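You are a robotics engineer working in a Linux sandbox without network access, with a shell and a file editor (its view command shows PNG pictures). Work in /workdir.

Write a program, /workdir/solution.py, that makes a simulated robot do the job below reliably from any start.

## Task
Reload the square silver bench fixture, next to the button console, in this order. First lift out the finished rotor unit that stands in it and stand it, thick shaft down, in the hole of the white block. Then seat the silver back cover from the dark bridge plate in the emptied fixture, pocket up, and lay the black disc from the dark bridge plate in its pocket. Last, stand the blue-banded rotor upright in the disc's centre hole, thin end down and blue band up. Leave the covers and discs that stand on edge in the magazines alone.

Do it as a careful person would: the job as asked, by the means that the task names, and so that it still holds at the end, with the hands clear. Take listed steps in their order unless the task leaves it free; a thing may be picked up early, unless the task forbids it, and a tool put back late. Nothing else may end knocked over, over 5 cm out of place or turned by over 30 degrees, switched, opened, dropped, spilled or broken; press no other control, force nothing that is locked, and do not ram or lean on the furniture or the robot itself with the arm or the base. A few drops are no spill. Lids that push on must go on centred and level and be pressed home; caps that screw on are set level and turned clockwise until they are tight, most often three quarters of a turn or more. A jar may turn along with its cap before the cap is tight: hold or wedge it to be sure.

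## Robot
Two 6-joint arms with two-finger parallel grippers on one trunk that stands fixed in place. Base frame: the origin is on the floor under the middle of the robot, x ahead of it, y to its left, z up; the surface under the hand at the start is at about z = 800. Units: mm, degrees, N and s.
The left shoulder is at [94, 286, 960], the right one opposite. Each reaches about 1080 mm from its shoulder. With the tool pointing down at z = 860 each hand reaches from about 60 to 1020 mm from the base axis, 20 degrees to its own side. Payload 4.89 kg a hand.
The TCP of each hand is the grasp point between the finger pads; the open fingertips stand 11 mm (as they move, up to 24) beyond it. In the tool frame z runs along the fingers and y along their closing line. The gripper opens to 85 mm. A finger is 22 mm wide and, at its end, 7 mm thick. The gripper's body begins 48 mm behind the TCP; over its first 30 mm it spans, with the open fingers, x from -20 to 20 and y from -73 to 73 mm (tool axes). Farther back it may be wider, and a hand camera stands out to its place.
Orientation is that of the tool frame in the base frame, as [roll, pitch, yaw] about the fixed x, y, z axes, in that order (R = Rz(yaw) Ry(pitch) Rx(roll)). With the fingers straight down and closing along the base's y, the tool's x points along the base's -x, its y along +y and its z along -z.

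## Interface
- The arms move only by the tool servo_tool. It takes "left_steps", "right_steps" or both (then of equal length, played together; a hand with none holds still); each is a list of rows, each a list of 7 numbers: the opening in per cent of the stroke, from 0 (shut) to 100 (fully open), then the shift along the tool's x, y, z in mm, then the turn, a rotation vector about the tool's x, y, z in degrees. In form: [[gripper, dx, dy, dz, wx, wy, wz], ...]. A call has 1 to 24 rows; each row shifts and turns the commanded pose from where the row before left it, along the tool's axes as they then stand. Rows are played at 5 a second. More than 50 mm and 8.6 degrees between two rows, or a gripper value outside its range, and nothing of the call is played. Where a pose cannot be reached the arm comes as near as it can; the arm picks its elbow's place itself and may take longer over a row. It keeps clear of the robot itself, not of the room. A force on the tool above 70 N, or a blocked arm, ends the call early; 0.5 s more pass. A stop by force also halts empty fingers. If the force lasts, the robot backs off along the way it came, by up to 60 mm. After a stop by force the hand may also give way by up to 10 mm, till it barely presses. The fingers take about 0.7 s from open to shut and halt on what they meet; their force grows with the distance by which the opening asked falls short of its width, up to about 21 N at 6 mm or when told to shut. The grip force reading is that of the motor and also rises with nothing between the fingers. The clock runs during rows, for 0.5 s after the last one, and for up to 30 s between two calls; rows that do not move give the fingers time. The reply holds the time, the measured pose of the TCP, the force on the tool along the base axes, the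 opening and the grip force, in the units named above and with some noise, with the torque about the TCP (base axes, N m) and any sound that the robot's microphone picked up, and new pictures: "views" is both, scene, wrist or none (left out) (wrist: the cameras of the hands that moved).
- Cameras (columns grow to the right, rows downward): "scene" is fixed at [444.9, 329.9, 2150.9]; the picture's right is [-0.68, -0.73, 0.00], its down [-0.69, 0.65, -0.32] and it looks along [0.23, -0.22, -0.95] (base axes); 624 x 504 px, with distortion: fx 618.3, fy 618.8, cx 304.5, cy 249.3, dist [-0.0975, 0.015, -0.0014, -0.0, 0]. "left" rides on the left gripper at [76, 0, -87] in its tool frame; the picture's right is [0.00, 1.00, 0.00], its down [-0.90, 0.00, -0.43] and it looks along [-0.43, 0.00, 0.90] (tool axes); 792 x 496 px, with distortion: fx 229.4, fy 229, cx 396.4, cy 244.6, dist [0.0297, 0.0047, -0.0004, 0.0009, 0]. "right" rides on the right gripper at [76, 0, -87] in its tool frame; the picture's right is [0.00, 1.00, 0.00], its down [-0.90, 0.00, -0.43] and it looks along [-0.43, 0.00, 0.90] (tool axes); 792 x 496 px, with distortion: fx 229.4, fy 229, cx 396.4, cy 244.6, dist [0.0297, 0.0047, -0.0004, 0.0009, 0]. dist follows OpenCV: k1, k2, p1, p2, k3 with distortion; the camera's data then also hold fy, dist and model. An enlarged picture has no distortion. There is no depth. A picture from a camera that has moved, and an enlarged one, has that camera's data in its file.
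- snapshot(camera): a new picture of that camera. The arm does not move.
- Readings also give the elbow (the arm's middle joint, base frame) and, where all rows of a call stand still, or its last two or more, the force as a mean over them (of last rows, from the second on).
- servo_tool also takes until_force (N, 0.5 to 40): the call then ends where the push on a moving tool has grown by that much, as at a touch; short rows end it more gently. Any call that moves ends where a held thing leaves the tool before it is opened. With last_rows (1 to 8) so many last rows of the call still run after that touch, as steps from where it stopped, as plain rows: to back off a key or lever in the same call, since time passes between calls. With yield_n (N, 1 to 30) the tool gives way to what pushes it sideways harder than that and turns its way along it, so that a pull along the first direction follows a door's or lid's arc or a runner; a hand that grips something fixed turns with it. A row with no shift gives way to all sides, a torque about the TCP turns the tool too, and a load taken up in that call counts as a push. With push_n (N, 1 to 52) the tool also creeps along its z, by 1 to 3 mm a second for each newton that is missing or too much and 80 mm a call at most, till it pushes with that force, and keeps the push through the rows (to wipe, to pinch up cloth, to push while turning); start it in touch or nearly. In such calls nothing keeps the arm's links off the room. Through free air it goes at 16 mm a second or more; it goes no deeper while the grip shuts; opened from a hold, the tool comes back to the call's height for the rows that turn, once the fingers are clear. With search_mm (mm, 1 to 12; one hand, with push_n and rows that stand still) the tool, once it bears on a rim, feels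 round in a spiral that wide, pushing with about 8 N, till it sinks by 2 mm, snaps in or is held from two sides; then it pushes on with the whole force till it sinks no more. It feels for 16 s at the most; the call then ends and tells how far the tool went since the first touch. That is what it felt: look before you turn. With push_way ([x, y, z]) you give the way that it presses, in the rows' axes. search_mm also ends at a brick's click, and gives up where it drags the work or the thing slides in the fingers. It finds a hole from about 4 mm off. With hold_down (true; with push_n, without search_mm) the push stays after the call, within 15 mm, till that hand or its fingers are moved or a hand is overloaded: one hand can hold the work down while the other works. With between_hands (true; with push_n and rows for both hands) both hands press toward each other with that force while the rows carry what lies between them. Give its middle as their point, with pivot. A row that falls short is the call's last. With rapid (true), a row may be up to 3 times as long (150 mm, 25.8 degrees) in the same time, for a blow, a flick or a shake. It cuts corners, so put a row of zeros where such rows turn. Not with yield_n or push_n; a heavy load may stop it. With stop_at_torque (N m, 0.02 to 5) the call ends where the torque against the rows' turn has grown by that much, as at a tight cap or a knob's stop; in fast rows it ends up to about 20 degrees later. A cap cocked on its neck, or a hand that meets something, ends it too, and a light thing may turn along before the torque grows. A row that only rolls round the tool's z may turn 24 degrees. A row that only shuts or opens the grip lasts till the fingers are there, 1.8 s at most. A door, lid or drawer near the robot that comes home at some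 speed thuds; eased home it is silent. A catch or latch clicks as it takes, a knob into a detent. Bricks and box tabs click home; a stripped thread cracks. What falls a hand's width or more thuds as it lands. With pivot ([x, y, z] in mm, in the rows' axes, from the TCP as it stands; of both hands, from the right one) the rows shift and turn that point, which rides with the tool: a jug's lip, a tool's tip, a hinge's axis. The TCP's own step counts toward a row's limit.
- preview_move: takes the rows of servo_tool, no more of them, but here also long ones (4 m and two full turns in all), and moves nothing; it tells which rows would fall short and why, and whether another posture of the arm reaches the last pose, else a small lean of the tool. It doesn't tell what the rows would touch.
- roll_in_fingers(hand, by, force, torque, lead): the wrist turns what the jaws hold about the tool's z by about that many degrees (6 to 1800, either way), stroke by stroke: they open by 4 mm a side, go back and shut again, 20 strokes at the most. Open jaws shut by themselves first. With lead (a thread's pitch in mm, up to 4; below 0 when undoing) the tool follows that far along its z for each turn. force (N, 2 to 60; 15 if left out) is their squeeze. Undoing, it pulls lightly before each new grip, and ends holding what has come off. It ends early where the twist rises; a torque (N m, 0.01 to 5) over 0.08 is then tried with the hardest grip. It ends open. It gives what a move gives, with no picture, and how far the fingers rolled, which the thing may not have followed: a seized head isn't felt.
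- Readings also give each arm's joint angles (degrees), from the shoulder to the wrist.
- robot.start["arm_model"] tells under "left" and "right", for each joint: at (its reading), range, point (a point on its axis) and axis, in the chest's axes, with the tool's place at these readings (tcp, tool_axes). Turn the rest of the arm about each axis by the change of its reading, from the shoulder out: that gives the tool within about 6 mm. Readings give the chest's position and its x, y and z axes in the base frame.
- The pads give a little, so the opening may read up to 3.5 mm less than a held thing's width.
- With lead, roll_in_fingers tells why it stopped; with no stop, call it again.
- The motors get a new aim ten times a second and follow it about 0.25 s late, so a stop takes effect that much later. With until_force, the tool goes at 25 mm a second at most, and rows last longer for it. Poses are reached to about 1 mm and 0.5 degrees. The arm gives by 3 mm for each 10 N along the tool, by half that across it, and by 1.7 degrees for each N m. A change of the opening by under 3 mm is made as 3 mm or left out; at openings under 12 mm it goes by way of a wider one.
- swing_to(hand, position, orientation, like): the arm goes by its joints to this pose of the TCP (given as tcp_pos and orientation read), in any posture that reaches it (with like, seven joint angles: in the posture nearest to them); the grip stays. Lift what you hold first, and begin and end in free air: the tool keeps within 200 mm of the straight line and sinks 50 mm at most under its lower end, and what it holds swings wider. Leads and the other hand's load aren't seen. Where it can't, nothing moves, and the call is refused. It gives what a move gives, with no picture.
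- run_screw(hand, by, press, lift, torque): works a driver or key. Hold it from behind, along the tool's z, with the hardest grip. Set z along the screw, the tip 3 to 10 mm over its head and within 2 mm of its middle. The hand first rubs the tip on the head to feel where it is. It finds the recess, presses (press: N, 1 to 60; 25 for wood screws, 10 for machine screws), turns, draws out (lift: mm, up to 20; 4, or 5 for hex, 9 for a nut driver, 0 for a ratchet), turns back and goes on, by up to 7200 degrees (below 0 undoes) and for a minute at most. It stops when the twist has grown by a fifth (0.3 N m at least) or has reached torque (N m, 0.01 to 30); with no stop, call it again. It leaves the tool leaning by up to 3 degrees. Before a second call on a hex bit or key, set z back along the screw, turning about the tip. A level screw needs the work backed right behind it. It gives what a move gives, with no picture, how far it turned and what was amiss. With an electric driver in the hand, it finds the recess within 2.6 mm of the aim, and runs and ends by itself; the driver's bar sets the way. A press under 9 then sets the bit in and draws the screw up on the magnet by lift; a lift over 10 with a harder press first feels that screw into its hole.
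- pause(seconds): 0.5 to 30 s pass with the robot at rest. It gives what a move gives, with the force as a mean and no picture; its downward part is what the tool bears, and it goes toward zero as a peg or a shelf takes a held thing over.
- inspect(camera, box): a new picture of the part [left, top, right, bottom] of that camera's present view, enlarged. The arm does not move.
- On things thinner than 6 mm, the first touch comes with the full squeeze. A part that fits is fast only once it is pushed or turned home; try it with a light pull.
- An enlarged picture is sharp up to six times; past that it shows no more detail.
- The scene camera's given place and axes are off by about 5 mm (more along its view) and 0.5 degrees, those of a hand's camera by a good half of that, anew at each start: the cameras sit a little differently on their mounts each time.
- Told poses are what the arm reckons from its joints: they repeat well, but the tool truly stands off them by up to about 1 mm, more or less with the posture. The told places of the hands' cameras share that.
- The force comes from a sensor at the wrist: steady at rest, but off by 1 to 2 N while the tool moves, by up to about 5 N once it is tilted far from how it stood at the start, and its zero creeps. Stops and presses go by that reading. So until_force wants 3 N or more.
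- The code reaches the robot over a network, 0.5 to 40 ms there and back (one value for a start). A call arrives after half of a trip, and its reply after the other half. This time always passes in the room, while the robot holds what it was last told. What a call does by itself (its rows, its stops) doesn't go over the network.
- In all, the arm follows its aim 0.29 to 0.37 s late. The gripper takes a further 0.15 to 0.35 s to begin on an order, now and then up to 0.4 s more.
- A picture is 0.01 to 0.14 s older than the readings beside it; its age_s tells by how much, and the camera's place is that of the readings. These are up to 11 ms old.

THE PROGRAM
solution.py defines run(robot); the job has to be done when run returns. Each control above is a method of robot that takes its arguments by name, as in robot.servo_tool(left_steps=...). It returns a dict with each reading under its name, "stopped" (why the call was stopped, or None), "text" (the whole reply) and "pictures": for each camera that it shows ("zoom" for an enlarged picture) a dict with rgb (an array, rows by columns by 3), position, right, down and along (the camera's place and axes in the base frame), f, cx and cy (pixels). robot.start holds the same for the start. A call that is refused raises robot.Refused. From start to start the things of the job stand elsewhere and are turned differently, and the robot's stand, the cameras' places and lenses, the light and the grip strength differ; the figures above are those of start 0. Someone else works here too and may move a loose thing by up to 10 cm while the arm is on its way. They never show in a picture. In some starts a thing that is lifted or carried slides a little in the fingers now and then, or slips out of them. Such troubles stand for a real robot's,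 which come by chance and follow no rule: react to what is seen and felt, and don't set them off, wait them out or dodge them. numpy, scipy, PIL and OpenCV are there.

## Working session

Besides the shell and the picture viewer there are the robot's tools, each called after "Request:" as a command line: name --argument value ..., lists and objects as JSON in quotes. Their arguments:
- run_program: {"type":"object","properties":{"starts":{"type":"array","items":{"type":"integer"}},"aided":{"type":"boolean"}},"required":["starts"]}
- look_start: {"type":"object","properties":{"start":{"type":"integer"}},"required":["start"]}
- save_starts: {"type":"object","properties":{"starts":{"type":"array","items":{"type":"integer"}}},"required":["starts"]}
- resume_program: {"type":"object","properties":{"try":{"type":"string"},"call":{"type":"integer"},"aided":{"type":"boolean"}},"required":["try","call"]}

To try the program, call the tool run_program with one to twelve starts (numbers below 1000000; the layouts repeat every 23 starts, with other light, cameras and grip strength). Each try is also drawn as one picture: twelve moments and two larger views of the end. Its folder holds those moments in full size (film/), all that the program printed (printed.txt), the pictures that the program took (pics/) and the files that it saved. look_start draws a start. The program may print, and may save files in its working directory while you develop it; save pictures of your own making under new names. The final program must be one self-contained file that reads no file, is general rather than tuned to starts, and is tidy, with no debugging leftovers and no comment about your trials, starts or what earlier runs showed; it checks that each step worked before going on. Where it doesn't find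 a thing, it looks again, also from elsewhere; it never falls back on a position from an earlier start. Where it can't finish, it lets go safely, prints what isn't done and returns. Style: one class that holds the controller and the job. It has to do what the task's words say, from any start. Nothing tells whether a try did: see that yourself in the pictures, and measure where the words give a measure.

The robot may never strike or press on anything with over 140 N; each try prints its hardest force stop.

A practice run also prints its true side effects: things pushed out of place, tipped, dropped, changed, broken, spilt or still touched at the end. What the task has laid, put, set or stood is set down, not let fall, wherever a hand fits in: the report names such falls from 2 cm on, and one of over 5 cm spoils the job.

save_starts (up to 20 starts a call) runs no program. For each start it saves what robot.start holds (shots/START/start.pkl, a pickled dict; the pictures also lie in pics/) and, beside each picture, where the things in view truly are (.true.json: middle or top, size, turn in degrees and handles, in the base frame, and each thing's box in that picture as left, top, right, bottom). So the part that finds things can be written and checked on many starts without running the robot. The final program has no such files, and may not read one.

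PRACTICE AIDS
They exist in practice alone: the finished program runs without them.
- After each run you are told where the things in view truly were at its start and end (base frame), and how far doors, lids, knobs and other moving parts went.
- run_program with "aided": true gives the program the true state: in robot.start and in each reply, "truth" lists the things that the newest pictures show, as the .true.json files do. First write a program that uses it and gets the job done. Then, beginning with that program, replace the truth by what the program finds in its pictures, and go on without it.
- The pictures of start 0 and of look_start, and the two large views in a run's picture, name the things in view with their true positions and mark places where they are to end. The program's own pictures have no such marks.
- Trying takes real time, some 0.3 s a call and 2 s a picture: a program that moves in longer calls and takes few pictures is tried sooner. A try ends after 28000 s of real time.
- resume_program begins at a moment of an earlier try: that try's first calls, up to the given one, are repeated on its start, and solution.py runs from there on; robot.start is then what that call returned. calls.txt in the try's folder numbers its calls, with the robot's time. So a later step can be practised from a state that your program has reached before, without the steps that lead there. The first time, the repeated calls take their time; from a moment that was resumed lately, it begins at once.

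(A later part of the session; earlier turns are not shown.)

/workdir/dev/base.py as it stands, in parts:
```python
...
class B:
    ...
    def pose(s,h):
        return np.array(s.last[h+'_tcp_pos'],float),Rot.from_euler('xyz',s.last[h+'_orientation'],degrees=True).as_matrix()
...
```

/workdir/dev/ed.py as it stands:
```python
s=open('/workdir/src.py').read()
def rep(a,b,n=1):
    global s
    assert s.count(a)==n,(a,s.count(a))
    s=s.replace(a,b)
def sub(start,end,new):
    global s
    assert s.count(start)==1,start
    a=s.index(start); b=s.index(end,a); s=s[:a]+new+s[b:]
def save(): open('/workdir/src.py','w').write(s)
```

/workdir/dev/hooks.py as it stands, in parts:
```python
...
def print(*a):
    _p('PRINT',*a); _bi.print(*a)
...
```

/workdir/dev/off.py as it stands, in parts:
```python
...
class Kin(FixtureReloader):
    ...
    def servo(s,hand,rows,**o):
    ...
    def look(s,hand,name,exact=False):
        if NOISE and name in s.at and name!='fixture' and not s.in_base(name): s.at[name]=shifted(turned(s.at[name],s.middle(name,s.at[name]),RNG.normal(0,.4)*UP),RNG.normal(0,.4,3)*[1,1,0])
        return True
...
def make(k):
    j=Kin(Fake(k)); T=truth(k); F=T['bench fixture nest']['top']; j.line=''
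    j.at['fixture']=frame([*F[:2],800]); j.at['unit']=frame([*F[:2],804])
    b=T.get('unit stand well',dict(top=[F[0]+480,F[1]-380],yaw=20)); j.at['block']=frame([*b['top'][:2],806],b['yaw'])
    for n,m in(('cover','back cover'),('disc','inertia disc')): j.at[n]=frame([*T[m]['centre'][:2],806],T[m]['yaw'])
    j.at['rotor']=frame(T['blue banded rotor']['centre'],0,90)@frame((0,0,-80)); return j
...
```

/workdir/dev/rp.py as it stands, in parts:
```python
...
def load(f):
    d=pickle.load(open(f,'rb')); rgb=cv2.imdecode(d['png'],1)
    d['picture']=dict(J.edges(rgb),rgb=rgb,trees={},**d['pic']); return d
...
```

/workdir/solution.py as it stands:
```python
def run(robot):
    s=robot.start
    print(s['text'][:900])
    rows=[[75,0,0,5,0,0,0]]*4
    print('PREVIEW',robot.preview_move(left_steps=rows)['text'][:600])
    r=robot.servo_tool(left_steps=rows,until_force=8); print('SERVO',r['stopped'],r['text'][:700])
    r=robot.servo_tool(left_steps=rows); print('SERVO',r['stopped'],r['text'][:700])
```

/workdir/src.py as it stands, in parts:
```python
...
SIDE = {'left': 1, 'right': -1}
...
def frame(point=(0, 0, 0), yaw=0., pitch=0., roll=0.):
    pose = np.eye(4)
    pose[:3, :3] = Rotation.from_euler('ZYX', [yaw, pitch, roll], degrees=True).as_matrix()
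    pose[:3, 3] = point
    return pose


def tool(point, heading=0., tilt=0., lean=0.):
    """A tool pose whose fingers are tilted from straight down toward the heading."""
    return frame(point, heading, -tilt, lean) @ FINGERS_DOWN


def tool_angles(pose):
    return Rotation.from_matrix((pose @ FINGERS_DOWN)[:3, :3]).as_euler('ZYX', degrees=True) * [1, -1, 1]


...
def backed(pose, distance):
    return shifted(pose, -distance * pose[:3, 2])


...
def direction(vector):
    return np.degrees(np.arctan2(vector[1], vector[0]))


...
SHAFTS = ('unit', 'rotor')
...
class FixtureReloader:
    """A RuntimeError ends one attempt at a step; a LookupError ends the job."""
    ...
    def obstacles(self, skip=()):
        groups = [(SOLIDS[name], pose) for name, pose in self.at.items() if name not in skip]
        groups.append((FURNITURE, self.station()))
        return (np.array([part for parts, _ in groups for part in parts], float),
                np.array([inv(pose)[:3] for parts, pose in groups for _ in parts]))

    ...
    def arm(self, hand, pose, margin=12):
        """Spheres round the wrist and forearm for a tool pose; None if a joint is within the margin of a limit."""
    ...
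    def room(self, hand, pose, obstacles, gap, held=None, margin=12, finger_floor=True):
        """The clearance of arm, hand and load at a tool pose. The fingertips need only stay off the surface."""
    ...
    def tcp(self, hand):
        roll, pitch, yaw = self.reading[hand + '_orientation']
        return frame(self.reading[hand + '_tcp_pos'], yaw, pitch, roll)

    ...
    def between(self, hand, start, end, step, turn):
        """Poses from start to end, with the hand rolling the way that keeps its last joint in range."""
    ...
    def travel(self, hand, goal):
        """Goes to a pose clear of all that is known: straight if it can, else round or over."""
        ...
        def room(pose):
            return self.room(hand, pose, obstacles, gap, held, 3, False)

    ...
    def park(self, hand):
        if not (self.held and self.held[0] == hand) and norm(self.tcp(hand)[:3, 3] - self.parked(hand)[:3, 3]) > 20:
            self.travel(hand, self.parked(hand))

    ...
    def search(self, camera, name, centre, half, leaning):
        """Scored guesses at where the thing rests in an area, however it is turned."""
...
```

Request:
resume_program --try "029_start38" --call 53

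```text
start 38: the program ran to its end; ended at 66 s after 3 calls; force stops 0; side effects: none; picture: runs/030_start38/film.png
truly, at the start (base frame, mm): pressed rotor unit middle [550.0, 125.0, 884.0], turned -90.0 degrees; unit stand well top [865.0, -201.0, 812.0], turned -44.0 degrees; back cover middle [866.0, 260.0, 818.0], turned 122.0 degrees; bench fixture nest top [550.0, 125.0, 820.0], turned -90.0 degrees; inertia disc middle [885.0, 43.0, 810.0], turned 85.0 degrees; back cover pocket top [866.0, 260.0, 819.0], turned 110.0 degrees; blue banded rotor middle [950.0, -70.0, 826.0], turned -90.0 degrees; inertia disc bore top [885.0, 43.0, 791.0], turned 73.0 degrees; back cover of the pressed unit middle [550.0, 125.0, 947.0], turned to 0.0 degrees (shut 0.0, open 360.0); red emergency stop middle [565.0, -255.0, 858.0], slid to 0.0 (shut 0.0, open 8.0); press power switch middle [526.0, -200.0, 844.0], turned to 90.0 degrees (shut 0.0, open 90.0); counter reset button middle [522.0, -150.0, 839.0], slid to -0.0 (shut 0.0, open 4.0); press button middle [522.0, -100.0, 839.0], slid to -0.0 (shut 0.0, open 4.0); back button middle [522.0, -50.0, 839.0], slid to -0.0 (shut 0.0, open 4.0); index button middle [522.0, 0.0, 839.0], slid to -0.0 (shut 0.0, open 4.0); green rack middle [545.0, -440.0, 811.0], turned -90.0 degrees
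truly, at the end (base frame, mm): pressed rotor unit middle [550.0, 125.0, 884.0], turned -90.0 degrees; unit stand well top [865.0, -201.0, 812.0], turned -44.0 degrees; back cover middle [866.0, 260.0, 818.0], turned 122.0 degrees; bench fixture nest top [550.0, 125.0, 820.0], turned -90.0 degrees; inertia disc middle [885.0, 43.0, 810.0], turned 85.0 degrees; back cover pocket top [866.0, 260.0, 819.0], turned 110.0 degrees; blue banded rotor middle [950.0, -70.0, 826.0], turned -90.0 degrees; inertia disc bore top [885.0, 43.0, 791.0], turned 73.0 degrees; back cover of the pressed unit middle [550.0, 125.0, 947.0], turned to 0.0 degrees (shut 0.0, open 360.0); index button middle [522.0, 0.0, 839.0], slid to -0.0 (shut 0.0, open 4.0); back button middle [522.0, -50.0, 839.0], slid to -0.0 (shut 0.0, open 4.0); press button middle [522.0, -100.0, 839.0], slid to -0.0 (shut 0.0, open 4.0); counter reset button middle [522.0, -150.0, 839.0], slid to -0.0 (shut 0.0, open 4.0); green rack middle [545.0, -440.0, 811.0], turned -90.0 degrees; press power switch middle [526.0, -200.0, 844.0], turned to 90.0 degrees (shut 0.0, open 90.0); red emergency stop middle [565.0, -255.0, 858.0], slid to 0.0 (shut 0.0, open 8.0)
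truly, parts that move: back cover of the pressed unit turns from 0 (shut) to 360 (open) degrees: 0 at the start, 0 to 0 on the way, 0 at the end; red emergency stop slides from 0 (shut) to 8 (open) mm: 0 at the start, 0 to 0 on the way, 0 at the end; press power switch turns from 0 (shut) to 90 (open) degrees: 90 at the start, 90 to 90 on the way, 90 at the end; counter reset button slides from 0 (shut) to 4 (open) mm: -0 at the start, -0 to -0 on the way, -0 at the end; press button slides from 0 (shut) to 4 (open) mm: -0 at the start, -0 to -0 on the way, -0 at the end; back button slides from 0 (shut) to 4 (open) mm: -0 at the start, -0 to -0 on the way, -0 at the end; index button slides from 0 (shut) to 4 (open) mm: -0 at the start, -0 to -0 on the way, -0 at the end
t: 63.5
left_tcp_pos: [476.2, 85.8, 926.9]
left_orientation: [-179.4, 65.1, -152.0]
left_wrist_force: [0.8, 1.4, 2.2]
left_torque: [-0.14, 0.35, -0.05]
left_finger_gap: 64.4
left_finger_force: 0.2
left_joint angles: [47.1, 29.4, 0.0, 124.3, 183.8, 150.9, 56.8]
left_elbow: [197.0, 262.0, 1330.0]
left hand out of reach, approached as far as the arm can: row 1 (row 1: the arm would meet the robot's body; short by 7.0 mm and 5.0 degrees)
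right_tcp_pos: [429.6, -470.5, 1089.9]
right_orientation: [180.0, 0.3, 179.9]
right_wrist_force: [0.5, 0.6, -0.4]
right_torque: [-0.08, 0.08, 0.01]
right_finger_gap: 85.1
right_finger_force: 0.1
right_joint angles: [-28.9, -19.8, 0.0, 114.0, 94.5, 89.9, -28.8]
right_elbow: [-62.9, -344.1, 1359.9]
left joints allow a turn about the tool's z of: [230.0, -110.0]
chest position: [-0.2, -0.1, 959.9]
chest axes: [[1.0, 0.0, 0.0], [0.0, 1.0, 0.0], [0.0, 0.0, 1.0]]
PREVIEW every row is in reach
SERVO None t: 65.0
left_tcp_pos: [492.0, 94.2, 918.9]
left_orientation: [-179.4, 65.0, -152.0]
left_wrist_force: [1.3, 0.8, 2.6]
left_torque: [-0.12, 0.41, 0.06]
left_finger_gap: 64.4
left_finger_force: 0.0
left_joint angles: [45.0, 31.5, 0.0, 123.8, 188.5, 149.7, 53.2]
left_elbow: [212.0, 258.1, 1322.1]
right_tcp_pos: [429.6, -470.5, 1089.9]
right_orientation: [-179.9, 0.3, 179.9]
right_wrist_force: [0.5, 0.7, -0.3]
right_torque: [-0.1, 0.08, 0.02]
right_finger_gap: 85.1
right_finger_force: 0.1
right_joint angles: [-28.9, -19.9, 0.0, 114.0, 94.5, 89.9, -28.8]
right_elbow: [-62.9, -344.1, 1359.9]
left joints allow a turn about the tool's z of: [220.0, -120.0]
chest position: [-0.2, -0.1, 959.9]
chest a
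SERVO None t: 66.4
left_tcp_pos: [508.4, 102.8, 910.4]
left_orientation: [-179.4, 65.1, -152.0]
left_wrist_force: [1.3, 0.7, 2.0]
left_torque: [-0.09, 0.34, 0.06]
left_finger_gap: 64.4
left_finger_force: 0.2
left_joint angles: [42.9, 33.6, 0.0, 123.3, 193.0, 148.6, 49.8]
left_elbow: [227.0, 255.1, 1313.9]
right_tcp_pos: [429.6, -470.6, 1089.9]
right_orientation: [-179.9, 0.3, 179.9]
right_wrist_force: [0.7, 0.6, -0.3]
right_torque: [-0.1, 0.1, 0.01]
right_finger_gap: 85.1
right_finger_force: 0.1
right_joint angles: [-28.9, -19.9, 0.0, 114.0, 94.5, 89.9, -28.8]
right_elbow: [-62.9, -344.1, 1359.9]
left joints allow a turn about the tool's z of: [220.0, -120.0]
chest position: [-0.2, -0.1, 959.9]
chest a
```

```bash
cd /workdir; cat > dev/exp6.py <<'E'

import pickle,re
def run(robot):
    j=FixtureReloader(robot); j.at['fixture']=frame((550,125,800))
    for h in SIDE: j.park(h)
    r=np.random.default_rng(0); out=[]; ob=j.obstacles()
    while len(out)<700:
        hand=list(SIDE)[r.integers(2)]
        p=[r.uniform(430,1000) if r.random()<.5 else r.uniform(430,720),r.uniform(-350,420),r.uniform(830,1100)]
        g=tool(p,r.uniform(-180,180) if r.random()<.5 else r.uniform(-70,70),r.uniform(-85,85) if r.random()<.5 else r.uniform(50,85))
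        if j.room(hand,g,ob,60,None,3)<3: continue
        s=j.tcp(hand); P=j.between(hand,s,g,1,1); P=[s]+[P[i] for i in np.linspace(0,len(P)-1,25).astype(int)[1:]]
        if any(j.arm(hand,q,3) is None for q in P): continue
        rows=[[70,*m[:3,3].tolist(),*Rotation.from_matrix(m[:3,:3]).as_rotvec(degrees=True).tolist()] for m in (inv(a)@b for a,b in zip(P,P[1:]))]
        try: t=robot.preview_move(**{hand+'_steps':rows})['text']
        except robot.Refused as e: t='REF '+str(e)
        out.append((hand,P,t))
    pickle.dump(out,open('probe.pkl','wb'))
    print(sum('every row' in o[2] for o in out))
E
cat src.py dev/exp6.py > solution.py
```

```text
(no output)
```

Request:
run_program --starts '[0]' --aided true

```text
start 0: the program ran to its end; ended at 33 s after 706 calls; force stops 0; side effects: none; picture: runs/031_start0/film.png
truly, at the start (base frame, mm): pressed rotor unit middle [550.0, 125.0, 884.0], turned -90.0 degrees; unit stand well top [889.0, -185.0, 812.0], turned -36.0 degrees; back cover middle [1004.0, 216.0, 818.0], turned -179.0 degrees; bench fixture nest top [550.0, 125.0, 820.0], turned -90.0 degrees; inertia disc middle [850.0, 306.0, 810.0], turned -64.0 degrees; back cover pocket top [1004.0, 216.0, 819.0], turned 169.0 degrees; blue banded rotor middle [950.0, -70.0, 826.0], turned -90.0 degrees; inertia disc bore top [850.0, 306.0, 791.0], turned -76.0 degrees; press power switch middle [526.0, -200.0, 844.0], turned to 90.0 degrees (shut 0.0, open 90.0); counter reset button middle [522.0, -150.0, 839.0], slid to -0.0 (shut 0.0, open 4.0); red emergency stop middle [565.0, -255.0, 858.0], slid to 0.0 (shut 0.0, open 8.0); press button middle [522.0, -100.0, 839.0], slid to -0.0 (shut 0.0, open 4.0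); back button middle [522.0, -50.0, 839.0], slid to -0.0 (shut 0.0, open 4.0); index button middle [522.0, 0.0, 839.0], slid to -0.0 (shut 0.0, open 4.0); back cover of the pressed unit middle [550.0, 125.0, 947.0], turned to 0.0 degrees (shut 0.0, open 360.0); green rack middle [545.0, -440.0, 811.0], turned -90.0 degrees
truly, at the end (base frame, mm): pressed rotor unit middle [550.0, 125.0, 884.0], turned -90.0 degrees; unit stand well top [889.0, -185.0, 812.0], turned -36.0 degrees; back cover middle [1004.0, 216.0, 818.0], turned -179.0 degrees; bench fixture nest top [550.0, 125.0, 820.0], turned -90.0 degrees; inertia disc middle [850.0, 306.0, 810.0], turned -64.0 degrees; back cover pocket top [1004.0, 216.0, 819.0], turned 169.0 degrees; blue banded rotor middle [950.0, -70.0, 826.0], turned -90.0 degrees; inertia disc bore top [850.0, 306.0, 791.0], turned -76.0 degrees; green rack middle [545.0, -440.0, 811.0], turned -90.0 degrees; red emergency stop middle [565.0, -255.0, 858.0], slid to 0.0 (shut 0.0, open 8.0); red reject tray middle [560.0, -660.0, 815.0], turned -90.0 degrees; press power switch middle [526.0, -200.0, 844.0], turned to 90.0 degrees (shut 0.0, open 90.0); grey rag middle [340.0, -711.0, 801.0], its own corners [[238.0, -636.0, 801.0], [239.0, -640.0, 803.0], [440.0, -640.0, 802.0], [439.0, -639.0, 801.0]], 52% lying open; back cover of the pressed unit middle [550.0, 125.0, 947.0], turned to 0.0 degrees (shut 0.0, open 360.0); counter reset button middle [522.0, -150.0, 839.0], slid to -0.0 (shut 0.0, open 4.0)
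truly, parts that move: press power switch turns from 0 (shut) to 90 (open) degrees: 90 at the start, 90 to 90 on the way, 90 at the end; counter reset button slides from 0 (shut) to 4 (open) mm: -0 at the start, -0 to -0 on the way, -0 at the end; red emergency stop slides from 0 (shut) to 8 (open) mm: 0 at the start, 0 to 0 on the way, 0 at the end; press button slides from 0 (shut) to 4 (open) mm: -0 at the start, -0 to -0 on the way, -0 at the end; back button slides from 0 (shut) to 4 (open) mm: -0 at the start, -0 to -0 on the way, -0 at the end; index button slides from 0 (shut) to 4 (open) mm: -0 at the start, -0 to -0 on the way, -0 at the end; back cover of the pressed unit turns from 0 (shut) to 360 (open) degrees: 0 at the start, 0 to 0 on the way, 0 at the end
661
```

```bash
cd /workdir/dev; cat > pr.py <<'E'
from off import *
import re
j=make(0)
D=pickle.load(open('/workdir/runs/031_start0/probe.pkl','rb'))
def parts(hand,pose):
    along, side = pose[:3, 2], SIDE[hand]
    wrist = pose[:3, 3] - 242 * along
    reach = wrist - j.shoulder[hand]
    swing = np.arctan2(reach[1], reach[0]) + side * np.arcsin(134 / norm(reach[:2]))
    out, across = np.array([[np.cos(swing), np.sin(swing), 0], [-np.sin(swing), np.cos(swing), 0]])
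    link = np.cross(along, across) / np.sqrt(1 - (along @ across) ** 2)
    r, z = (reach - 100 * link) @ out, (reach - 100 * link)[2]
    bend = np.arccos(np.clip((r * r + z * z - 425 ** 2 - 392 ** 2) / (2 * 425 * 392), -1, 1))
    lift = np.arctan2(r, z) - np.arctan2(392 * np.sin(bend), 425 + 392 * np.cos(bend))
    w1=(np.degrees(np.arctan2(link@out,link[2])-lift-bend))%360
    return dict(w2=np.degrees(np.arccos(side*along@across)),bend=np.degrees(bend),roll=np.degrees(np.arccos(np.cross(link, along) @ pose[:3, 1])),swing=side*np.degrees(swing),lift=np.degrees(lift),w1=w1,wx=wrist[0],wy=side*wrist[1],wz=wrist[2],reach=norm(reach[:2]))
if __name__=='__main__':
  for hand,P,t in D:
    if 'every row' in t: continue
    m=re.search(r'row (\d+)',t); k=int(m[1])
    why=re.search(r'row \d+: ([^;]*)',t)
    print(hand[0],k,(why[1] if why else t)[:38],P[k][:3,3].round(),tool_angles(P[k]).round()[:2],' '.join('%s %.0f'%kv for kv in parts(hand,P[k]).items()))
E
python3 pr.py | sort -k3 | cut -c1-210
```

```text
r 24 the arm would meet the other arm [ 444.  398. 1099.] [-162.  -40.] w2 63 bend 44 roll 142 swing -63 lift 48 w1 328 wx 297 wy -350 wz 1285 reach 805
r 24 the arm would meet the other arm [433. 343. 863.] [147.  -7.] w2 83 bend 45 roll 91 swing -57 lift 58 w1 348 wx 408 wy -359 wz 1104 reach 853
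r 23 the arm would meet the other arm [452. 366. 870.] [-177.   -1.] w2 89 bend 35 roll 128 swing -55 lift 62 w1 352 wx 446 wy -365 wz 1112 reach 875
r 24 the arm would meet the other arm [484. 297. 897.] [-52.  18.] w2 73 bend 37 roll 108 swing -55 lift 59 w1 359 wx 437 wy -357 wz 1127 reach 863
r 17 the arm would meet the robot's body [ 462. -205. 1047.] [-47.  60.] w2 30 bend 124 roll 80 swing -38 lift 2 w1 315 wx 320 wy 51 wz 1167 reach 451
l 18 the arm would meet the robot's body [ 476.   87. 1029.] [37. 61.] w2 29 bend 115 roll 78 swing -47 lift 14 w1 311 wx 307 wy -41 wz 1146 reach 523
r 21 the arm would meet the robot's body [ 487. -306.  943.] [-56.  62.] w2 29 bend 135 roll 72 swing -25 lift 15 w1 284 wx 369 wy 128 wz 1057 reach 425
r 24 the arm would meet the robot's body [ 502. -199.  919.] [135. -59.] w2 33 bend 128 roll 109 swing -35 lift 22 w1 284 wx 356 wy 52 wz 1045 reach 472
l 23 the arm would meet the robot's body [ 508.   91. 1041.] [28. 64.] w2 31 bend 118 roll 54 swing -44 lift 16 w1 284 wx 317 wy -12 wz 1148 reach 503
l 23 the arm would meet the robot's body [ 512. -253. 1081.] [20. 60.] w2 31 bend 59 roll 73 swing -61 lift 44 w1 332 wx 315 wy -324 wz 1202 reach 787
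l 21 the arm would meet the robot's body [ 521. -155. 1056.] [10. 71.] w2 30 bend 88 roll 38 swing -57 lift 38 w1 275 wx 295 wy -194 wz 1136 reach 658
r 21 the arm would meet the robot's body [ 526.  218. 1075.] [-18.  60.] w2 32 bend 68 roll 66 swing -59 lift 40 w1 321 wx 327 wy -284 wz 1196 reach 753
l 20 the arm would meet the robot's body [ 539.  152. 1070.] [43. 59.] w2 32 bend 112 roll 71 swing -37 lift 11 w1 311 wx 388 wy 10 wz 1194 reach 525
r 22 the arm would meet the robot's body [ 539.  193. 1082.] [-15.  63.] w2 32 bend 75 roll 54 swing -57 lift 38 w1 305 wx 330 wy -248 wz 1191 reach 721
l 19 the arm would meet the robot's body [ 543.  291. 1056.] [66. 62.] w2 28 bend 114 roll 91 swing -24 lift 8 w1 328 wx 457 wy 96 wz 1171 reach 512
r 22 the arm would meet the robot's body [ 558.  116. 1086.] [-28.  58.] w2 33 bend 77 roll 72 swing -52 lift 32 w1 325 wx 377 wy -211 wz 1214 reach 706
l 23 the arm would meet the robot's body [ 567. -214.  942.] [27. 60.] w2 31 bend 64 roll 77 swing -57 lift 52 w1 322 wx 381 wy -309 wz 1063 reach 797
r 21 the arm would meet the robot's body [ 576. -235.  987.] [-50.  61.] w2 31 bend 118 roll 66 swing -27 lift 20 w1 290 wx 441 wy 72 wz 1104 reach 516
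r 19 the arm would meet the robot's body [ 583. -137. 1090.] [129. -62.] w2 28 bend 98 roll 95 swing -36 lift 18 w1 330 wx 449 wy -31 wz 1202 reach 596
l 24 the arm would meet the robot's body [ 596.  311. 1088.] [63. 61.] w2 30 bend 110 roll 75 swing -20 lift 10 w1 317 wx 499 wy 122 wz 1206 reach 531
l 18 the arm would meet the robot's body [ 601.  121. 1041.] [51. 60.] w2 31 bend 97 roll 84 swing -36 lift 23 w1 325 wx 471 wy -42 wz 1164 reach 618
l 23 the arm would meet the robot's body [ 617. -227. 1028.] [18. 62.] w2 33 bend 59 roll 55 swing -54 lift 51 w1 309 wx 415 wy -291 wz 1143 reach 795
r 22 the arm would meet the robot's body [ 619. -197. 1068.] [-45.  64.] w2 30 bend 109 roll 56 swing -29 lift 19 w1 292 wx 464 wy 44 wz 1173 reach 552
r 24 the arm would meet the robot's body [ 645. -212. 1096.] [-54.  60.] w2 31 bend 98 roll 70 swing -26 lift 18 w1 316 wx 521 wy 43 wz 1217 reach 596
l 23 the arm would meet the robot's body [ 657.   52. 1071.] [37. 60.] w2 33 bend 89 roll 60 swing -37 lift 29 w1 306 wx 489 wy -75 wz 1190 reach 655
r 24 the arm would meet the robot's body [ 668. -222.  970.] [-62.  59.] w2 31 bend 97 roll 84 swing -25 lift 31 w1 317 wx 572 wy 37 wz 1094 reach 639
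r 22 the arm would meet the robot's body [ 687. -173. 1015.] [-45.  62.] w2 33 bend 99 roll 56 swing -27 lift 30 w1 292 wx 537 wy 21 wz 1129 reach 622
r 24 the arm would meet the robot's body [ 802. -248. 1045.] [-51.  67.] w2 31 bend 83 roll 46 swing -19 lift 40 w1 287 wx 660 wy 76 wz 1139 reach 692
l 21 the arm would meet the robot's body [ 855.  235. 1042.] [-108.  -69.] w2 21 bend 51 roll 86 swing -20 lift 52 w1 351 wx 785 wy 21 wz 1130 reach 828
r 23 the arm would meet the robot's body [437. 185. 914.] [-4. 67.] w2 32 bend 95 roll 45 swing -64 lift 46 w1 268 wx 216 wy -202 wz 1010 reach 641
l 23 the arm would meet the robot's body [441. 329. 985.] [43. 81.] w2 23 bend 144 roll 23 swing -27 lift 31 w1 210 wx 266 wy 167 wz 1024 reach 326
l 22 the arm would meet the robot's body [451.  51. 921.] [33. 60.] w2 31 bend 118 roll 79 swing -51 lift 26 w1 297 wx 276 wy -64 wz 1042 reach 530
l 20 the arm would meet the robot's body [488. 179. 992.] [47. 59.] w2 32 bend 123 roll 79 swing -38 lift 12 w1 306 wx 346 wy 29 wz 1118 reach 484
l 18 the arm would meet the robot's body [490. 229. 965.] [47. 59.] w2 33 bend 130 roll 71 swing -32 lift 13 w1 291 wx 350 wy 77 wz 1091 reach 450
r 24 the arm would meet the robot's body [491. 244. 959.] [-17.  59.] w2 32 bend 72 roll 70 swing -62 lift 48 w1 313 wx 292 wy -306 wz 1083 reach 762
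l 22 the arm would meet the robot's body [623. -97. 974.] [25. 63.] w2 31 bend 82 roll 57 swing -48 lift 44 w1 294 wx 428 wy -190 wz 1082 reach 713
l 21 the arm would meet the robot's body [623. 130. 975.] [48. 59.] w2 32 bend 102 roll 74 swing -34 lift 29 w1 305 wx 483 wy -24 wz 1099 reach 613
r 22 the arm would meet the robot's body [627. 144. 946.] [-25.  59.] w2 34 bend 74 roll 62 swing -50 lift 49 w1 304 wx 438 wy -233 wz 1069 reach 755
l 20 the arm would meet the robot's body [869. 292. 958.] [-104.  -65.] w2 25 bend 55 roll 88 swing -15 lift 56 w1 341 wx 816 wy 79 wz 1061 reach 829
```

```bash
cd /workdir/dev; cat > pr2.py <<'E'
from pr import *
ok=[];bad=[]
for hand,P,t in D:
    k=25 if 'every row' in t else int(re.search(r'row (\d+)',t)[1])
    for i,p in enumerate(P[:k+1]):
        q=parts(hand,p); along=p[:3,2]
        wrist=p[:3,3]-242*along; reach=wrist-j.shoulder[hand]; side=SIDE[hand]
        swing=np.arctan2(reach[1],reach[0])+side*np.arcsin(134/norm(reach[:2])); across=np.array([-np.sin(swing),np.cos(swing),0])
        link=np.cross(along,across); link/=norm(link)
        q['sroll']=side*np.sign(link@p[:3,1])*q['roll']; 
        if q['w2']<40: (bad if i==k and 'body' in t else ok).append((q['w2'],q['sroll'],q['w1']))
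ok=np.array(ok);bad=np.array(bad)
for lo in range(-180,180,20):
    o=ok[(ok[:,1]>=lo)&(ok[:,1]<lo+20)]; b=bad[(bad[:,1]>=lo)&(bad[:,1]<lo+20)]
    print(lo,'ok',len(o),np.sort(o[:,0])[:6].round(),'bad',np.sort(b[:,0]).round())
E
python3 pr2.py
```

```text
-180 ok 1 [28.] bad []
-160 ok 13 [25. 26. 28. 30. 32. 32.] bad []
-140 ok 28 [24. 26. 26. 26. 27. 27.] bad []
-120 ok 39 [24. 26. 26. 27. 27. 27.] bad []
-100 ok 51 [28. 28. 31. 31. 31. 32.] bad [28. 31. 31.]
-80 ok 49 [32. 34. 34. 34. 34. 34.] bad [29. 29. 30. 30. 31. 31. 31. 31. 31. 32. 32. 32. 32. 32. 33. 33. 33. 34.]
-60 ok 28 [32. 34. 35. 35. 35. 35.] bad [30. 31. 31. 31. 32. 32. 33. 33.]
-40 ok 37 [23. 26. 28. 29. 30. 30.] bad [23. 30.]
-20 ok 9 [20. 32. 35. 36. 36. 36.] bad []
0 ok 1 [27.] bad []
20 ok 3 [31. 34. 37.] bad []
40 ok 0 [] bad []
60 ok 10 [25. 29. 29. 33. 34. 35.] bad []
80 ok 5 [31. 36. 39. 39. 39.] bad [21. 25. 28.]
100 ok 4 [34. 36. 37. 38.] bad [33.]
120 ok 1 [37.] bad []
140 ok 1 [39.] bad []
160 ok 0 [] bad []
```

```bash
cd /workdir/dev; python3 - <<'E'
import ed
ed.rep("""        if not margin < np.degrees(bend) < 162 - margin or np.degrees(roll) > 172 - margin:
            return None
""","""        camera_hits = 20 - margin < roll < 120 + margin and side * along @ across > np.cos(np.radians(35 + margin / 2))
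        if not margin < np.degrees(bend) < 162 - margin or roll > 172 - margin or camera_hits:
            return None
""")
ed.rep("roll = np.arccos(np.clip(np.cross(link, along) @ pose[:3, 1], -1, 1))","roll = np.degrees(np.arccos(np.clip(np.cross(link, along) @ pose[:3, 1], -1, 1)))")
ed.rep("""            if stopped:
                return True
        return False
""","""            if stopped or 'out of reach' in self.reading['text']:
                return bool(stopped)
        return False
""")
ed.rep("""        return self.servo(hand, rows, **options)
""","""        stopped = self.servo(hand, rows, **options)
        if not stopped and norm(self.tcp(hand)[:3, 3] - goal[:3, 3]) > 10:
            raise RuntimeError('the arm falls short')
        return stopped
""")
ed.rep("""        self.travel(hand, backed(self.at[name] @ grip, standoff))
        if not self.look(hand, name, exact=True):
            raise RuntimeError('it has been moved')
        pose = self.at[name] @ grip
""","""        before = self.at[name]
        self.travel(hand, backed(before @ grip, standoff))
        if not self.look(hand, name, exact=True):
            raise RuntimeError('it has been moved')
        spin = direction((inv(before) @ self.at[name])[:, 0]) if name in SHAFTS else 0
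        pose = self.at[name] @ frame(yaw=-spin) @ grip
""")
ed.save()
E
cat > pr3.py <<'E'
from pr import *
n=0
for hand,P,t in D:
    if 'body' in t and all(j.arm(hand,p,3) is not None for p in P): n+=1; print(t[:100])
print(n, sum(any(j.arm(h,p,3) is None for p in P) for h,P,t in D if 'every' in t))
E
export OMP_NUM_THREADS=1; python3 pr3.py; (NOISE=1 timeout 560 python3 mc.py 1100 1160 unit > /tmp/a.txt 2>&1 &  NOISE=1 timeout 560 python3 off.py $(seq 0 22) > /tmp/b.txt 2>&1;  NOISE=1 timeout 400 python3 mc.py 1200 1260 rotor >> /tmp/b.txt 2>&1; wait); sed 's/\(| DRAG \)\{3,\}/| DRAG.. /' /tmp/a.txt | cut -c1-260; sed 's/\(| DRAG \)\{3,\}/| DRAG.. /;s/| cover.*| disc[^|]*//' /tmp/b.txt | cut -c1-200
```

```text
0 41
1109 13 unit False F [550.  25.] rel [ 516. -238.] az -150 d 8  | DRAG.. [('unit: no hand can get at it; trying again', 20), ("LookupError('the unit would not go in')", 1)] 101s
1121 5 unit True F [650. 225.] rel [ 337. -283.] az -12 d 37  | unit r -17,34,14 > 91,35 | unit l -89,-3,0 > 72,-80 | unit r 102,65,-2 > 29,64 [] 21s
1139 7 unit True F [550.  75.] rel [ 504. -224.] az 47 d 15  | DRAG | unit r -118,-30,42 > -44,-34 | unit l -45,-2,0 > 77,-80 | unit r 9,65,0 > 31,66 [] 16s
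0  | unit r 30,65,0 > 51,64 | rotor r 5,21,-13 > 1,22 | rotor l 1,-34,0 > 2,55 3s
1  | unit r 14,65,0 > 9,68 | rotor r 0,13,0 > -1,13 | rotor l -1,-35,0 > -1,53 3s
2  | unit r 30,65,0 > 21,64 | rotor l 0,29,0 > 0,30 | rotor l 0,-34,0 > -2,55 2s
3  | unit r 30,65,0 > 46,64 | rotor r -1,21,0 > 1,21 | rotor l 1,-35,0 > 0,55 3s
4  | unit r 15,65,0 > 11,64 | rotor l 0,21,0 > 0,19 | rotor l 0,-37,0 > 16,56 2s
5  | unit r 30,65,0 > 27,66 | rotor l 0,37,0 > -1,38 | rotor l 0,-24,0 > 17,65 2s
6  | unit r 15,65,0 > 47,74 | rotor r -1,13,0 > 0,12 | rotor l -1,-35,0 > -1,55 3s
7  | unit r 29,65,0 > 32,64 | rotor r -1,13,0 > 0,13 | rotor l 0,-35,0 > 3,55 3s
8  | unit r 29,65,0 > 36,67 | rotor r 0,21,0 > 1,20 | rotor l 1,-36,0 > 1,55 3s
9  | unit r 30,65,0 > 53,65 | rotor r 1,37,0 > -1,38 | rotor l 0,-24,0 > -2,65 3s
10  | unit r 30,65,0 > 25,65 | rotor r 0,21,0 > -1,21 | rotor l -1,-34,0 > 1,56 3s
11  | unit r 30,65,0 > 22,66 | rotor r 0,29,0 > 45,28 | rotor l 44,-45,0 > 29,45 2s
12  | unit r 31,65,0 > 19,66 | rotor r 1,29,0 > 45,29 | rotor l 46,-45,0 > 14,46 3s
13  | unit r 15,65,0 > 5,64 | rotor r 0,13,0 > -1,13 | rotor l -1,-35,0 > 2,54 3s
14  | unit r 30,65,0 > 36,64 | rotor r 0,21,0 > 0,21 | rotor l 1,-34,0 > 1,55 3s
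15  | unit r 30,65,0 > 45,66 | rotor r 0,13,0 > 0,18 | rotor l 0,-35,0 > -1,55 3s
16  | unit r 30,65,0 > 33,65 | rotor r 0,21,0 > -1,20 | rotor l -1,-36,0 > 0,54 3s
17  | unit r 30,65,0 > 29,66 | rotor r 0,29,0 > 44,28 | rotor l 43,-36,0 > 15,55 2s
18  | unit r 30,65,0 > 24,65 | rotor r 0,21,0 > 0,21 | rotor l 0,-36,0 > -1,55 3s
19  | unit r 30,65,0 > 19,65 | rotor r 0,21,0 > -1,22 | rotor l -1,-34,0 > 0,54 3s
20  | unit r 30,65,0 > 34,65 | rotor r 0,21,0 > 0,21 | rotor l 0,-35,0 > 1,53 3s
21  | unit r 15,65,0 > 21,64 | rotor l 1,21,0 > 1,21 | rotor l 1,-35,0 > 15,54 3s
22  | unit r 16,65,0 > 46,61 | rotor l 1,21,0 > 0,22 | rotor l 0,-34,0 > 15,57 3s
1232 5 rotor False F [650. 225.] rel [ 477. -369.] az -1 d 13  | DRAG.. [('rotor: no hand can get at it; trying again', 20), ("LookupError('the rotor would not go in')", 1)] 28s
[(('rotor', False, True), 1), (('rotor', True, False), 53), (('rotor', True, True), 6)]
```

```bash
cd /workdir && awk 'length>120' src.py | head; wc -l src.py; cat mk.sh; ls dev runs | head -120
```

```text
1270 src.py
#!/bin/sh
cat /workdir/src.py /workdir/dev/hooks.py $@ > /workdir/solution.py && python3 -m py_compile /workdir/solution.py
dev:
a1.py
a2.py
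aided.py
base.py
dbg.py
dbg2.py
e1.py
e2.py
e3.py
e4.py
e5.py
e6.py
ed.py
ev_held.py
ev_unit.py
ex.py
exp1.py
exp2.py
exp3.py
exp4.py
exp5.py
exp6.py
hit.py
hooks.py
kin.py
lv.py
mc.py
mont.py
off.py
pr.py
pr2.py
pr3.py
prof.py
rect.py
rp.py
sm.py
src_v1.py
src_v2.py
src_v3.py
src_v4.py
src_v5.py
src_v6.py
src_v7.py
src_v8.py
src_v9.py
st.py
t1.py
t2.py
t3.py
t38.py
t4.py
t5.py
t6.py
t7.py
t8.py
v1.py
zoomv.py
zv.py

runs:
003_start0
004_start0
005_start0
006_start0
007_start0
007_start1
007_start2
007_start4
007_start5
007_start7
008_start0
008_start1
009_start10
009_start11
009_start12
009_start13
009_start14
009_start15
009_start16
009_start17
009_start18
009_start19
009_start8
009_start9
010_start5
011_start0
011_start5
011_start7
012_start0
012_start1
012_start2
012_start4
013_start0
014_start0
015_start2
016_start2
017_start2
018_start2
019_start2
020_start2
021_start23
021_start24
021_start26
021_start29
022_start26
023_start26
024_start26
025_start26
026_start0
027_start30
027_start31
027_start32
027_start33
027_start34
027_start35
028_start36
028_start37
028_start38
028_start39
```

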